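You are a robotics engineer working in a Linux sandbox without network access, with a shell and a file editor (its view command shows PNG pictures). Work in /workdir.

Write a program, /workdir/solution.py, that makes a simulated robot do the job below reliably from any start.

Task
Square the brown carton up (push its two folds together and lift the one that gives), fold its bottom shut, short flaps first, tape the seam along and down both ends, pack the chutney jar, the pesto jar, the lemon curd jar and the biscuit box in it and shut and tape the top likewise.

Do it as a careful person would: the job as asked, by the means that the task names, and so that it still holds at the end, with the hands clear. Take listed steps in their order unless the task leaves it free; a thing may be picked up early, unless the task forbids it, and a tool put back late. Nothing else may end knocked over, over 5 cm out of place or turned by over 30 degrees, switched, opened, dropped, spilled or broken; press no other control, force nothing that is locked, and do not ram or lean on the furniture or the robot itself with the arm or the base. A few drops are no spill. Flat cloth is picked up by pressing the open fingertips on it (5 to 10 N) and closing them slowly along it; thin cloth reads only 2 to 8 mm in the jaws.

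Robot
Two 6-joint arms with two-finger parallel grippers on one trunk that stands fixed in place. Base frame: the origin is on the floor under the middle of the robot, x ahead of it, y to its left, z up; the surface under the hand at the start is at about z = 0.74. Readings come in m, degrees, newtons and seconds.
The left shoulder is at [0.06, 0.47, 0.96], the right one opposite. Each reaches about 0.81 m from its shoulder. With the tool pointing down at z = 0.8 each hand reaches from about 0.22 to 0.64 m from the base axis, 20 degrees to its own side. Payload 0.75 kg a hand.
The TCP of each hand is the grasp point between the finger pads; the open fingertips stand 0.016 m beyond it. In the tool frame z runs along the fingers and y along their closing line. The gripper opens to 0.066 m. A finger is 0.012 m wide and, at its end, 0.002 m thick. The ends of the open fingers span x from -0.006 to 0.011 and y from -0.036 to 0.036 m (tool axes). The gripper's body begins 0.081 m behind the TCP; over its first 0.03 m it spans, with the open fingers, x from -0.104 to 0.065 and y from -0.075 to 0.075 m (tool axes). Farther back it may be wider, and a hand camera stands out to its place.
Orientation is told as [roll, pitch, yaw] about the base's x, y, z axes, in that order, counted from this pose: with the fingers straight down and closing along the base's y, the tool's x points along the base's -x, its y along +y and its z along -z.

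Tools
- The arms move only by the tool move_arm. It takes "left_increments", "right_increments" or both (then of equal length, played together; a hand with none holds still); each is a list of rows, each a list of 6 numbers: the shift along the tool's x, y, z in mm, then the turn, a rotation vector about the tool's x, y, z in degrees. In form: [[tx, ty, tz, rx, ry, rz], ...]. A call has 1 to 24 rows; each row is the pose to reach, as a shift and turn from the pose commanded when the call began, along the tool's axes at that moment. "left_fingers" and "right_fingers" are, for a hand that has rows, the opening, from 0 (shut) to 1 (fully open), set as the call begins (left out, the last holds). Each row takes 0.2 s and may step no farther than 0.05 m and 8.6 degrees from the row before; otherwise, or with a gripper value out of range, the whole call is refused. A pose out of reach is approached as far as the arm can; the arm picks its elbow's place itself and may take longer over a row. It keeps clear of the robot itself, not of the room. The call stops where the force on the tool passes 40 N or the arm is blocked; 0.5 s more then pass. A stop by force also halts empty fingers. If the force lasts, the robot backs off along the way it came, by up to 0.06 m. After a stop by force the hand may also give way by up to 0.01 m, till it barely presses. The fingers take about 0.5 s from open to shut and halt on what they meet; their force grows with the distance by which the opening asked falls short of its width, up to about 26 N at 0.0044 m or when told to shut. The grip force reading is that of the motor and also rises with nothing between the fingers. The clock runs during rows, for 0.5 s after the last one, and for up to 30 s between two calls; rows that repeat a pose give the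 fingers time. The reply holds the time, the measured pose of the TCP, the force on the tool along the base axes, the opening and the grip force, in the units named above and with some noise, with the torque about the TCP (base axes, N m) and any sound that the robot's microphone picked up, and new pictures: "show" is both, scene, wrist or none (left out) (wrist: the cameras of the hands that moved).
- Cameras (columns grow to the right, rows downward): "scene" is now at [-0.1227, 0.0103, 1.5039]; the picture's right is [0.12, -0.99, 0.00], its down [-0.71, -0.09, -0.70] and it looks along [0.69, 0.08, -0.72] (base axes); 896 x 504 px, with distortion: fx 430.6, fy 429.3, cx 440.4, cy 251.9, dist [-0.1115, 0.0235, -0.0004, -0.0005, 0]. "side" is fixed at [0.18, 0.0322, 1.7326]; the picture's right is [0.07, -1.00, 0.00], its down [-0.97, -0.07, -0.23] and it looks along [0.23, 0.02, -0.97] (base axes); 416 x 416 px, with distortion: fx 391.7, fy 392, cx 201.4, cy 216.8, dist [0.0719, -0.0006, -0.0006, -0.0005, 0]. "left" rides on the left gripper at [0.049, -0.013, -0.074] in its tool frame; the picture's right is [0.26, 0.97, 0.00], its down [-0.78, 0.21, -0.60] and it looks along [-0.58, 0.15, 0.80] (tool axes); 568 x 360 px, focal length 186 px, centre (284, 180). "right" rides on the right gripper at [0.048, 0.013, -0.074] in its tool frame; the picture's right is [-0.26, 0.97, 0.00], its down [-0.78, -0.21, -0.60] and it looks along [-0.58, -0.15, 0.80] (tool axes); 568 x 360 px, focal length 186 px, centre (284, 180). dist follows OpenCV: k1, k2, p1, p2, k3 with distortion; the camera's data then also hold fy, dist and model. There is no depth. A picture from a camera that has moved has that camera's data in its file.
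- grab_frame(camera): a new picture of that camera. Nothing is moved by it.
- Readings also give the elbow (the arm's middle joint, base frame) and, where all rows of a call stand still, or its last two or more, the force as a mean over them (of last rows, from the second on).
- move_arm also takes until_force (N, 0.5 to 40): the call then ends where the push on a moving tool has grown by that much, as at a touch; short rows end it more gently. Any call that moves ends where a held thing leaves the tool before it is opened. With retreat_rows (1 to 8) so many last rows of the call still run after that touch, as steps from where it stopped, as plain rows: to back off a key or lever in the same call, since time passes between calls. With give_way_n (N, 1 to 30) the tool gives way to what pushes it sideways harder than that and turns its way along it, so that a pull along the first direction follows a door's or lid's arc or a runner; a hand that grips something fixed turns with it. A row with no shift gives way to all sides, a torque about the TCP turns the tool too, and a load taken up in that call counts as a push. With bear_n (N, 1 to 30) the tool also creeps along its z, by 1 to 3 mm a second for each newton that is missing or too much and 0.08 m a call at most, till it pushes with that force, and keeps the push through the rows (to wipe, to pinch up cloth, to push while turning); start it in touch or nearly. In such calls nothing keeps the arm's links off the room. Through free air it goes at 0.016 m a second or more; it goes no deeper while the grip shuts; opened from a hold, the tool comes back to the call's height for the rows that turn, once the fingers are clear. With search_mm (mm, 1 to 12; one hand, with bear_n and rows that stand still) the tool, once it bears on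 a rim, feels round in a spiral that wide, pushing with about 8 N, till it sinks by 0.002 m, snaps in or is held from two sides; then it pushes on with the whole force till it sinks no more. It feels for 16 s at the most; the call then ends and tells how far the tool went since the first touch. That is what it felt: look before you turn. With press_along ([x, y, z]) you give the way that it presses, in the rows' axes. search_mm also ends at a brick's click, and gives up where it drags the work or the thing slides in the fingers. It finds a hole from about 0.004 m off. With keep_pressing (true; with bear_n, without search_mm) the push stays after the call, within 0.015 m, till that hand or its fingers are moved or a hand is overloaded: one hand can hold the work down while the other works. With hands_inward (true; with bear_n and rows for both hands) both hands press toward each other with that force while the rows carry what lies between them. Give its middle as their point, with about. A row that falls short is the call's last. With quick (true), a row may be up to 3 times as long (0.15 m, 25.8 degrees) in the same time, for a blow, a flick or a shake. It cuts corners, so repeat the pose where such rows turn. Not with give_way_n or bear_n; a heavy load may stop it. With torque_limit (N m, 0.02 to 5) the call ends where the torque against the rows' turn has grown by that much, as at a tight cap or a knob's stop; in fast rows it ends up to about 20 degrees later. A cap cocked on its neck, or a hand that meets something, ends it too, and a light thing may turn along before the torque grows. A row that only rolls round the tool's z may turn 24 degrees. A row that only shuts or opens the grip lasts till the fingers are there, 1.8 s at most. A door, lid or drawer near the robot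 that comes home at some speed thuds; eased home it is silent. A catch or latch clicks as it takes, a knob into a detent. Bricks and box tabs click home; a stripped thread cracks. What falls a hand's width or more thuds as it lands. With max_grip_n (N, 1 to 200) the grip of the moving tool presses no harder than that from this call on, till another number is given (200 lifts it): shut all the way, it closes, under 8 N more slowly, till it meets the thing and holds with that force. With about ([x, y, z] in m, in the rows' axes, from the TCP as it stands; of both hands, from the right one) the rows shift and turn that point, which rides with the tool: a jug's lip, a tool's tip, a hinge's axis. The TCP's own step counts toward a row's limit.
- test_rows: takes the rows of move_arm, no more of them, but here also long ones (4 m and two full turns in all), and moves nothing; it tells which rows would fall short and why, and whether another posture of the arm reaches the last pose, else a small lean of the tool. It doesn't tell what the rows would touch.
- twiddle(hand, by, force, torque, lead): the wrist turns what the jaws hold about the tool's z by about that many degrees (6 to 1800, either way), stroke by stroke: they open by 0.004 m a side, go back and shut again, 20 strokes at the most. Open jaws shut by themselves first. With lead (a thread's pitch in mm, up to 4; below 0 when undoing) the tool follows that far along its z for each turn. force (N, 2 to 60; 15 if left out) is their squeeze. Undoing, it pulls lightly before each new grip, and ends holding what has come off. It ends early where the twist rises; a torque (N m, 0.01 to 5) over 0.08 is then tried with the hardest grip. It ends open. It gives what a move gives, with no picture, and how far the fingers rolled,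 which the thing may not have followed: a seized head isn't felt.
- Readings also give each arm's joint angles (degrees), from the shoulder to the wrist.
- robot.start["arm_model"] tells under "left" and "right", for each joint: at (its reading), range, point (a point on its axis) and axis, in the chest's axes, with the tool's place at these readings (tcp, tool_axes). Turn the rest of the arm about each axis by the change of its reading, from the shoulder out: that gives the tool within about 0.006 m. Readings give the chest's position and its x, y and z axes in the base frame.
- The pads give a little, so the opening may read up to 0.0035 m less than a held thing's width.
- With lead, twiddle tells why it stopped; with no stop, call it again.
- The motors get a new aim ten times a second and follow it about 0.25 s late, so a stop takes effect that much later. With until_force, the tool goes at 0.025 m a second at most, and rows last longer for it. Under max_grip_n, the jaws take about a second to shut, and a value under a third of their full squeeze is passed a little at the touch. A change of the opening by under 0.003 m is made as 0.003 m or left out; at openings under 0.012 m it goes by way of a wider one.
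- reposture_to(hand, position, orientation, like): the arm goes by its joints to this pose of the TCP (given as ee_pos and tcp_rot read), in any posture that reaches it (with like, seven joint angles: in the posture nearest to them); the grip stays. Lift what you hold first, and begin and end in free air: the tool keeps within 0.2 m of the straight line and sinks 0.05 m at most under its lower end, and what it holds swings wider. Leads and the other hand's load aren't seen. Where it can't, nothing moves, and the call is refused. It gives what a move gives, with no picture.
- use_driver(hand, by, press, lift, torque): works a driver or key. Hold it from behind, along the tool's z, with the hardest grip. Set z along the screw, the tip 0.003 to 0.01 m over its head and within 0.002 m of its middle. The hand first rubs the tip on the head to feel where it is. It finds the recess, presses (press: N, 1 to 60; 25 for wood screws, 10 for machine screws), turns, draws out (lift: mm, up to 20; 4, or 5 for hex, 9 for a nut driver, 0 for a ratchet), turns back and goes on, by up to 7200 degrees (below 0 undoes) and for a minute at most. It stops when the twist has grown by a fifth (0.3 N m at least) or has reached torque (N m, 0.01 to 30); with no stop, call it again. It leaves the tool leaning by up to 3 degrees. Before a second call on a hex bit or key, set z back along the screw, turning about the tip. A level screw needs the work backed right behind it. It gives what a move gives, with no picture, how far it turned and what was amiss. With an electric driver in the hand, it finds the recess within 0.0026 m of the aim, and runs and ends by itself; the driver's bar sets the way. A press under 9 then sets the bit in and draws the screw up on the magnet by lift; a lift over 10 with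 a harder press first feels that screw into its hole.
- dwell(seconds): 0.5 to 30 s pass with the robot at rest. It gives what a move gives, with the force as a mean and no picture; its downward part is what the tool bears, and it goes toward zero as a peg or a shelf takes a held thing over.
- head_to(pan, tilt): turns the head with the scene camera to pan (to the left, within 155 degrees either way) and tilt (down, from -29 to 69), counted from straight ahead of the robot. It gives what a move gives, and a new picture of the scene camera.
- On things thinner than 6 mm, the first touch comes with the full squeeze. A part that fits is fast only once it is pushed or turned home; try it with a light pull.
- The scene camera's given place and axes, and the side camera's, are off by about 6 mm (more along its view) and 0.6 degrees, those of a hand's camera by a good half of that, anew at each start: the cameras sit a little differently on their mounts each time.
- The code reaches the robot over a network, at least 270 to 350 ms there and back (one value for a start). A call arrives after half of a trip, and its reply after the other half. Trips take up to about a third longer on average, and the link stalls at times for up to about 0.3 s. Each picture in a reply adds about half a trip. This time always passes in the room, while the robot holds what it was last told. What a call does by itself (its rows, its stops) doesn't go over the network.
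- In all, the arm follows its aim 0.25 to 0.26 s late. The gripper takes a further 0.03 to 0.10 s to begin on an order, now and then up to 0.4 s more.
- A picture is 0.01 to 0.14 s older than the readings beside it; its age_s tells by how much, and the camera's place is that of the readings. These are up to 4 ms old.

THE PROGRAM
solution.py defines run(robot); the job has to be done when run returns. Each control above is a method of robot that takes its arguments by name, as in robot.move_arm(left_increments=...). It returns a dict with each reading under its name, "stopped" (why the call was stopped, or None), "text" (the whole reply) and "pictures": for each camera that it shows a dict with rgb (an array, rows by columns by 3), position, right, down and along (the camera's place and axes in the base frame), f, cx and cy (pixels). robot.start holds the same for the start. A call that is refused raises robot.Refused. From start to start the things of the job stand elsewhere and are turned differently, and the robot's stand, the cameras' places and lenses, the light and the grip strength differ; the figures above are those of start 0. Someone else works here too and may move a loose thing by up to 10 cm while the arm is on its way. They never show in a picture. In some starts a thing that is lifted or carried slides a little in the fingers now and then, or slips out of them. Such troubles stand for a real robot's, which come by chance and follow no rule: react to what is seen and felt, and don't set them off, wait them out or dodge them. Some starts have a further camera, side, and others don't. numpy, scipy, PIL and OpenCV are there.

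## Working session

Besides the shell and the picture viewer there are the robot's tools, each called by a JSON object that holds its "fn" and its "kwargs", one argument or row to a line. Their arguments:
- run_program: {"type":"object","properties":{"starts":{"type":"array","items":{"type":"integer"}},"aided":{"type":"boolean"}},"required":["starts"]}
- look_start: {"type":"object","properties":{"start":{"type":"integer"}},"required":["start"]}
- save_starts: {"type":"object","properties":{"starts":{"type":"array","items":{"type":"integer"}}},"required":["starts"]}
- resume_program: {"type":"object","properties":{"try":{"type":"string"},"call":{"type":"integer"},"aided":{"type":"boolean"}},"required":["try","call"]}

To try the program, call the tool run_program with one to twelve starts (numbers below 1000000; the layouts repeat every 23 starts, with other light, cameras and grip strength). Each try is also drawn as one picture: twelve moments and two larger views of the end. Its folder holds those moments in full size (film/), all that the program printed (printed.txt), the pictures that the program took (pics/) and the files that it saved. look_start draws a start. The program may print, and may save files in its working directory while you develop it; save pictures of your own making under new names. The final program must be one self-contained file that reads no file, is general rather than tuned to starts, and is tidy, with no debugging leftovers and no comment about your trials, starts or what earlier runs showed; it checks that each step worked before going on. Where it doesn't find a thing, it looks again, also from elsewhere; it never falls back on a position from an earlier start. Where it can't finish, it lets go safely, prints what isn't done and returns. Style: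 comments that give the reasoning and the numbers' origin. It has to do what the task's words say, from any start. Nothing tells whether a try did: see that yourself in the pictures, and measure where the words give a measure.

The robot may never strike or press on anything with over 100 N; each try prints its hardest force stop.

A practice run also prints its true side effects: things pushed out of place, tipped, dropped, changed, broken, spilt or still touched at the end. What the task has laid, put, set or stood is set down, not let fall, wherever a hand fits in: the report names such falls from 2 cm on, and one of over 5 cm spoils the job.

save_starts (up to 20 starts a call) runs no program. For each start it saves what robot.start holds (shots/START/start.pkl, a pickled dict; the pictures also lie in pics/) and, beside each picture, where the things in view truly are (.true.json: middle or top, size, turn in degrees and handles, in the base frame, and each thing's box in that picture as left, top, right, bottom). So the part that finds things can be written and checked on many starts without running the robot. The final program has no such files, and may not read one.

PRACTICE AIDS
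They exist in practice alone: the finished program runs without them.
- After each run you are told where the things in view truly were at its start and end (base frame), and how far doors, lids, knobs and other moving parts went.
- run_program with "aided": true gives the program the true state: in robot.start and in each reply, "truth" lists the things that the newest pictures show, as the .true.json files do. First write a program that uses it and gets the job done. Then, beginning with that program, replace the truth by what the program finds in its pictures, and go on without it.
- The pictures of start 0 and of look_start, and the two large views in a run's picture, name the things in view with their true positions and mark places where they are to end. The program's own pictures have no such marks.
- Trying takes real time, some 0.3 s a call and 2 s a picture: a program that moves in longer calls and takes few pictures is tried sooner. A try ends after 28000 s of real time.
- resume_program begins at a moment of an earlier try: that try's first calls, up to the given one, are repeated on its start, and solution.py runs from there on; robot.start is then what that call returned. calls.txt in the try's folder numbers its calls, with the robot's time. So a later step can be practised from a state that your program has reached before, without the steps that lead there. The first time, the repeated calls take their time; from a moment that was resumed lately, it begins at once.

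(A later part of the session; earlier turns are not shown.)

```bash
cd /workdir && wc -l src/*.py
```

```text
   366 src/a_core.py
   316 src/b_vision.py
   128 src/b_vision2.py
   197 src/c_room.py
   365 src/d_square.py
   250 src/e_flaps.py
   212 src/f_tape.py
   105 src/g_turn.py
   183 src/h_pack.py
    80 src/z_run.py
  2202 total
```

```bash
cd /workdir && cat src/a_core.py
```

```text
import contextlib
import functools
import itertools
import re
import warnings

import cv2
import numpy as np
from scipy import ndimage, optimize
from scipy.spatial.transform import Rotation

warnings.filterwarnings("ignore", message="Gimbal lock")


class Failed(Exception):
    """A step did not work."""


class Stopped(Failed):
    """The robot ended a move early: by force, blocked, or because a held thing left the hand."""


# ----------------------------------------------------------------------------
# Geometry.  A pose is a pair (position, rotation matrix) in the base frame.
# ----------------------------------------------------------------------------
X, Y, Z = np.eye(3)
FINGERS_DOWN = np.diag([-1.0, 1.0, -1.0])


def vec(*parts):
    return np.array(parts, float)


def unit(v):
    return np.asarray(v, float) / np.linalg.norm(v)


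def flat(v):
    return np.asarray(v, float) * (1, 1, 0)


def heading(degrees):
    return vec(np.cos(np.radians(degrees)), np.sin(np.radians(degrees)), 0)


def bearing(v):
    return float(np.degrees(np.arctan2(v[1], v[0])))


def wrap(degrees, period=360):
    return (degrees + period / 2) % period - period / 2


def spin(degrees):
    return cv2.Rodrigues(np.radians(vec(*degrees)))[0]


def turn(axis, degrees):
    return spin(unit(axis) * degrees)


def rotvec(matrix):
    return np.degrees(Rotation.from_matrix(matrix).as_rotvec())


def tool_axes(along, back):
    """Tool frame whose fingers point `along` and whose x (the camera's side) is nearest to `back`."""
    z = unit(along)
    x = unit(back - (back @ z) * z)
    return np.column_stack([x, np.cross(z, x), z])


def leaning(toward, tilt):
    """Fingers `tilt` degrees up from straight down toward a level direction, camera below."""
    s, c = np.sin(np.radians(tilt)), np.cos(np.radians(tilt))
    return tool_axes(toward * s - Z * c, -toward * c - Z * s)


TIP = 0.016  # the fingertips stand this far beyond the TCP


def tips_at(point, axes):
    return point - axes[:, 2] * TIP, axes


# ----------------------------------------------------------------------------
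# The arms.  Link lengths and joint ranges are those of robot.start["arm_model"].
# ----------------------------------------------------------------------------
UPPER_ARM = vec(0.05955, 0, 0.3)
FOREARM, HAND = 0.3, 0.1998
REACH = 0.596  # from shoulder to wrist, 1 cm short of the straight arm
RANGES = np.array([[-175, 175], [-104, 70], [2, 178], [-175, 175], [-105, 126], [-175, 175]], float)
STIFFNESS = vec(84, 265, 240, 64, 120, 20)  # N m / rad, from the force readings while pressing


class Arm:
    """Kinematics of one arm, and the command that brings its soft joints to a wanted pose."""

    def __init__(self, name):
        self.name = name
        self.sign = 1 if name == "right" else -1
        self.shoulder = vec(0.06, -0.47 * self.sign, 0.96)
        self.nose = Z * TIP  # the point that pushes, in the tool's frame
        self.load = 0.0, self.nose  # weight (N) and middle of what the hand holds
        self.offsets = np.zeros(6)  # true joint angles minus read ones, see calibrate()

    def read(self, reply):
        name = self.name
        axes = Rotation.from_euler("xyz", reply[name + "_tcp_rot"], degrees=True).as_matrix()
        self.told = vec(*reply[name + "_ee_pos"]), axes @ FINGERS_DOWN
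        self.told_joints = np.delete(vec(*reply[name + "_joint angles"]), 2)
        self.pose = self.corrected(self.told, self.told_joints, self.offsets)
        self.joints = self.told_joints + self.offsets
        self.force = vec(*reply[name + "_wrist_force"])
        self.gap = reply[name + "_finger_gap"]

    def corrected(self, pose, q, offsets):
        """Where a thing on the hand truly is that is told to be at `pose` with the joints reading q."""
        told, true = self.chain(q)[2], self.chain(q + offsets)[2]
        change = true[1] @ told[1].T
        return true[0] + change @ (pose[0] - told[0]), change @ pose[1]

    def take_stock(self):
        """Begin anew from where the arm is."""
        self.goal, self.goal_joints = self.pose, self.joints
        self.lean = np.zeros(6)
        self.trim = np.zeros(6)
        self.push = np.zeros(3)

    def lose_command(self):
        """The command is about the pose that is read; `lost` stays set till it is known for sure."""
        self.take_stock()
        self.sent, self.lost = self.told, True

    def chain(self, q):
        """Elbow, wrist and tool pose at these joint angles."""
        axes = turn(Z, self.sign * q[0]) @ turn(Y, q[1])
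        elbow = self.shoulder + axes @ UPPER_ARM
        axes = axes @ turn(Y, q[2] - 90)
        wrist = elbow + axes[:, 0] * FOREARM
        axes = axes @ turn(X, self.sign * q[3]) @ turn(Y, q[4]) @ turn(X, self.sign * q[5])
        return elbow, wrist, (wrist + axes[:, 0] * HAND, axes[:, ::-1] * (-1, 1, 1))

    def postures(self, pose):
        """The two elbow-up solutions (wrist plain, wrist flipped), or none when out of reach."""
        position, axes = pose
        wrist = position - axes[:, 2] * HAND - self.shoulder
        upper, span, out = np.linalg.norm(UPPER_ARM), np.linalg.norm(wrist), np.hypot(*wrist[:2])
        cosine = (upper ** 2 + span ** 2 - FOREARM ** 2) / (2 * upper * span)
        if abs(cosine) > 1:
            return []
        rise = np.arctan2(wrist[2], out) + np.arccos(cosine)
        slope = np.degrees(np.arctan2(wrist[2] - upper * np.sin(rise), out - upper * np.cos(rise)))
        shoulder = 90 - np.degrees(rise + np.arctan2(UPPER_ARM[0], UPPER_ARM[2]))
        forearm = turn(Z, bearing(wrist)) @ turn(Y, -slope)
        a, b, c = Rotation.from_matrix(forearm.T @ (axes * (-1, 1, 1))[:, ::-1]).as_euler("XYX", degrees=True)
        arm = self.sign * bearing(wrist), shoulder, 90 - slope - shoulder
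        return [vec(*arm, self.sign * a, b, self.sign * c),
                vec(*arm, wrap(self.sign * a + 180), -b, wrap(self.sign * c + 180))]

    def posture(self, pose):
        """The posture with the plain wrist, which all steps use."""
        found = self.postures(self.within_reach(pose))
        if not found or room(found[0] - self.offsets) < 0:
            raise Failed(f"the {self.name} arm cannot reach {np.round(pose[0], 3)}")
        return found[0]

    def span(self, pose):
        return np.linalg.norm(pose[0] - pose[1][:, 2] * HAND - self.shoulder)

    def within_reach(self, pose):
        """The pose, leaning about its fingertips toward the shoulder as far as the arm's length asks."""
        tips = pose[0] + pose[1][:, 2] * TIP
        for lean in range(50):
            leant = tips_at(tips, turn(np.cross(tips - self.shoulder, Z), lean) @ pose[1])
            if self.span(leant) <= REACH:
                break
        return leant

    def nearest(self, pose, q):
        """The posture that a continuous motion from q takes; rolls may run past their ranges."""
        found = [q + wrap(p - q) for p in self.postures(pose)]
        return min(found, key=lambda p: np.abs(p - q).sum()) if found else None

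    def bending(self, pose):
        """By how many degrees shoulder or elbow turn on the way from the goal to this pose."""
        q = self.nearest(pose, self.goal_joints)
        return 0 if q is None else abs(q - self.goal_joints)[:3].max()

    def aim(self, pose):
        """Make `pose` the goal and return the command for it: goal plus sag plus friction lag."""
        q = self.nearest(pose, self.goal_joints)
        if q is None or room(q - self.offsets) < 0:
            raise Failed(f"the {self.name} arm cannot reach {np.round(pose[0], 3)}")
        self.lean = np.clip(self.lean + (q - self.goal_joints) / 0.2, -1, 1)
        self.trim = self.trim * np.exp(-np.linalg.norm(pose[0] - self.goal[0]) / 0.15)  # it only holds where it was measured
        self.goal, self.goal_joints = pose, q
        # Fitted to the joint readings in free air: gravity pulls shoulder and elbow down, and a moving
        # joint trails by its friction, which in the shoulder grows with the hand's lever (degrees).
        lever = np.linalg.norm(flat(pose[0] - pose[1][:, 2] * HAND * 0.6 - self.shoulder))
        sag = vec(0, 2.75 * lever - 0.25, 0.5, 0, 0, 0)
        friction = vec(0.15, 1.8 * lever - 0.05, 0.53, 0.2, 0.22, 0.22)
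        give = self.give(q, self.push, self.nose) + self.give(q, Z * self.load[0], self.load[1])
        command = q - self.offsets - sag + self.lean * friction + self.trim + give
        return self.chain(np.clip(command, *RANGES.T))[2]

    def give(self, q, force, point):
        """By how many degrees the joints must be sent past q for this point of the tool to exert this force."""
        if not force.any():
            return 0
        points = [pose[0] + pose[1] @ point for *_, pose in map(self.chain, [q, *(q + np.eye(6) * 0.1)])]
        return np.degrees((points[1:] - points[0]) @ force / np.radians(0.1) / STIFFNESS)

    @property
    def lag(self):
        """How far the tool has stayed behind its goal: about 2 mm in free air, more against a thing."""
        return self.goal[0] - self.pose[0]

    @property
    def tips(self):
        return self.pose[0] + self.pose[1][:, 2] * TIP

    def shifted(self, by):
        return self.goal[0] + by, self.goal[1]


def room(q):
    """Degrees left to the nearest joint limit."""
    return float(np.minimum(q - RANGES[:, 0], RANGES[:, 1] - q).min())


def between(start, end, count):
    swing = Rotation.from_matrix(start[1].T @ end[1]).as_rotvec()
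    return [(start[0] + (end[0] - start[0]) * t, start[1] @ Rotation.from_rotvec(swing * t).as_matrix())
            for t in np.arange(1, count + 1) / count]


def increment(base, pose):
    return [*map(float, base[1].T @ (pose[0] - base[0]) * 1000), *map(float, rotvec(base[1].T @ pose[1]))]


class Body:
    """Both arms, moved by poses in the base frame."""

    def __init__(self, robot):
        self.robot = robot
        self.left, self.right = self.arms = Arm("left"), Arm("right")
        self.heard = []
        for arm in self.arms:
            arm.read(robot.start)
            arm.lose_command()

    def call(self, name, **arguments):
        reply = getattr(self.robot, name)(**arguments)
        if "left_ee_pos" in reply:
            for arm in self.arms:
                arm.read(reply)
        for line in reply["text"].splitlines():
            if line.startswith("heard"):
                self.heard += re.findall("rip|snap|thud", line)
        return reply

    def reposture(self, arm, q):
        """Go to these joint angles by the robot's own planner, which also makes the command known."""
        arm.goal_joints, arm.lean, arm.trim = q, np.zeros(6), np.zeros(6)
        position, axes = arm.aim(arm.chain(q)[2])
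        self.call("reposture_to", hand=arm.name, position=position.tolist(), like=np.insert(q, 2, 0).tolist(),
                  orientation=Rotation.from_matrix(axes @ FINGERS_DOWN).as_euler("xyz", degrees=True).tolist())
        arm.sent, arm.lost = (position, axes), False

    def move(self, paths, step=0.03, swing=6.0, fingers=None, push=None, rest=0, **options):
        """Play {arm: pose or list of poses} together.

        step (m) and swing (degrees) limit a row of 0.2 s, as do 4 N and 6 degrees in shoulder or elbow (faster,
        their friction reads as 40 N); rest adds rows that stand still; push is {arm: force} that the fingertips
        are to exert from the first of the poses on.
        """
        fingers, push = fingers or {}, push or {}
        paths = {arm: [arm.within_reach(pose) for pose in ([path] if isinstance(path, tuple) else path)]
                 for arm, path in paths.items()}
        for arm in (*fingers, *push):
            paths.setdefault(arm, [arm.goal])
        rows = {arm: [] for arm in paths}
        for i in range(max(map(len, paths.values()))):
            ends = {arm: path[min(i, len(path) - 1)] for arm, path in paths.items()}
            gains = {arm: push.get(arm, arm.push) - arm.push for arm in paths}
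            count = int(np.ceil(max(max(np.linalg.norm(end[0] - arm.goal[0]) / step, np.linalg.norm(gains[arm]) / 4,
                                        np.linalg.norm(rotvec(arm.goal[1].T @ end[1])) / swing, arm.bending(end) / 6, 1)
                                    for arm, end in ends.items()) - 1e-6))
            for arm, end in ends.items():
                for pose in between(arm.goal, end, count):
                    arm.push = arm.push + gains[arm] / count
                    rows[arm].append(arm.aim(pose))
        self.send({arm: poses + poses[-1:] * rest for arm, poses in rows.items()}, fingers, **options)

    def send(self, commands, fingers=None, **options):
        """Send {arm: commanded poses}, with rows added where a step is over the robot's limit."""
        rows = {arm: [arm.sent] for arm in commands}
        for poses in zip(*commands.values()):
            steps = [increment(rows[arm][-1], pose) for arm, pose in zip(rows, poses)]
            count = 1 + int(max(max(np.linalg.norm(step[:3]) / 49, np.linalg.norm(step[3:]) / 8.4) for step in steps))
            for arm, pose in zip(rows, poses):
                rows[arm] += between(rows[arm][-1], pose, count)
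        for first in range(1, len(next(iter(rows.values()))), 24):
            arguments = dict(options)
            for arm, poses in rows.items():
                arguments[arm.name + "_increments"] = [increment(arm.sent, pose) for pose in poses[first:first + 24]]
                if fingers and arm in fingers and first == 1:
                    arguments[arm.name + "_fingers"] = float(fingers[arm])
            reply = self.call("move_arm", **arguments)
            for arm, poses in rows.items():
                arm.sent = poses[first:first + 24][-1]
            stopped = reply["stopped"] or ("out of reach" if "out of reach" in reply["text"] else None)
            if stopped:
                row = re.search(r"row (\d+) \((\w+) hand", stopped)
                for arm in self.arms:
                    arm.lose_command()
                    if row and row[2] != arm.name and arm in rows:  # the other moving hand keeps that row's command
                        arm.sent = rows[arm][:first + int(row[1])][-1]
                raise Stopped(stopped.split(";")[0].split(" (the readings")[0])

    def settle(self, *arms):
        """In free air: take out what the readings show to be left of the error."""
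        rows = {}
        for arm in arms:
            error = arm.goal_joints - arm.nearest(arm.pose, arm.goal_joints)
            error[3:] *= abs(arm.goal_joints[4]) > 12  # a straight wrist's rolls are ill-defined
            lean = np.clip(arm.lean + error / 0.2, -1, 1)
            arm.lean, arm.trim = lean, np.clip(arm.trim + 0.8 * error, -2.5, 2.5)
            rows[arm] = [arm.aim(arm.goal)]
        self.send(rows)

    def place(self, paths, **options):
        """Move through free air and settle."""
        self.move(paths, **options)
        self.settle(*paths)

    def grip(self, fingers, **options):
        self.move({}, fingers=fingers, rest=3, **options)

    def travel(self, targets, **options):
        """Go by the joints to {arm: joint angles or pose}; the caller sees to it that the way is free."""
        targets = {arm: arm.posture(aim) if isinstance(aim, tuple) else aim for arm, aim in targets.items()}
        count = max(np.max(np.abs(q - arm.goal_joints) / (3.5, 3, 4, 5, 4, 6)) for arm, q in targets.items())
        shares = np.linspace(0, 1, int(count) + 2)[1:]
        self.move({arm: [arm.chain(arm.goal_joints + (q - arm.goal_joints) * t)[2] for t in shares]
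                   for arm, q in targets.items()}, step=0.045, swing=7.5, **options)
        for arm in targets:
            if arm.lost:
                self.reposture(arm, arm.goal_joints)

    def feel(self, ways, reach, lag=0.004, step=0.004):
        """Advance {arm: direction} in steps till each arm trails by `lag`, so touches something.

        The pose readings are steady, while the force readings carry up to 15 N of friction; only the upward
        one, with about 5 N, is of use too.  Returns the arms that touched within `reach`.
        """
        ways, touched = dict(ways), []
        for _ in range(int(np.ceil(reach / step))):
            self.move({arm: arm.shifted(way * step) for arm, way in ways.items()})
            for arm in [arm for arm, way in ways.items() if arm.lag @ way > lag or -arm.force[2] * way[2] > 12]:
                touched.append(arm)
                del ways[arm]
            if not ways:
                break
        return touched
```

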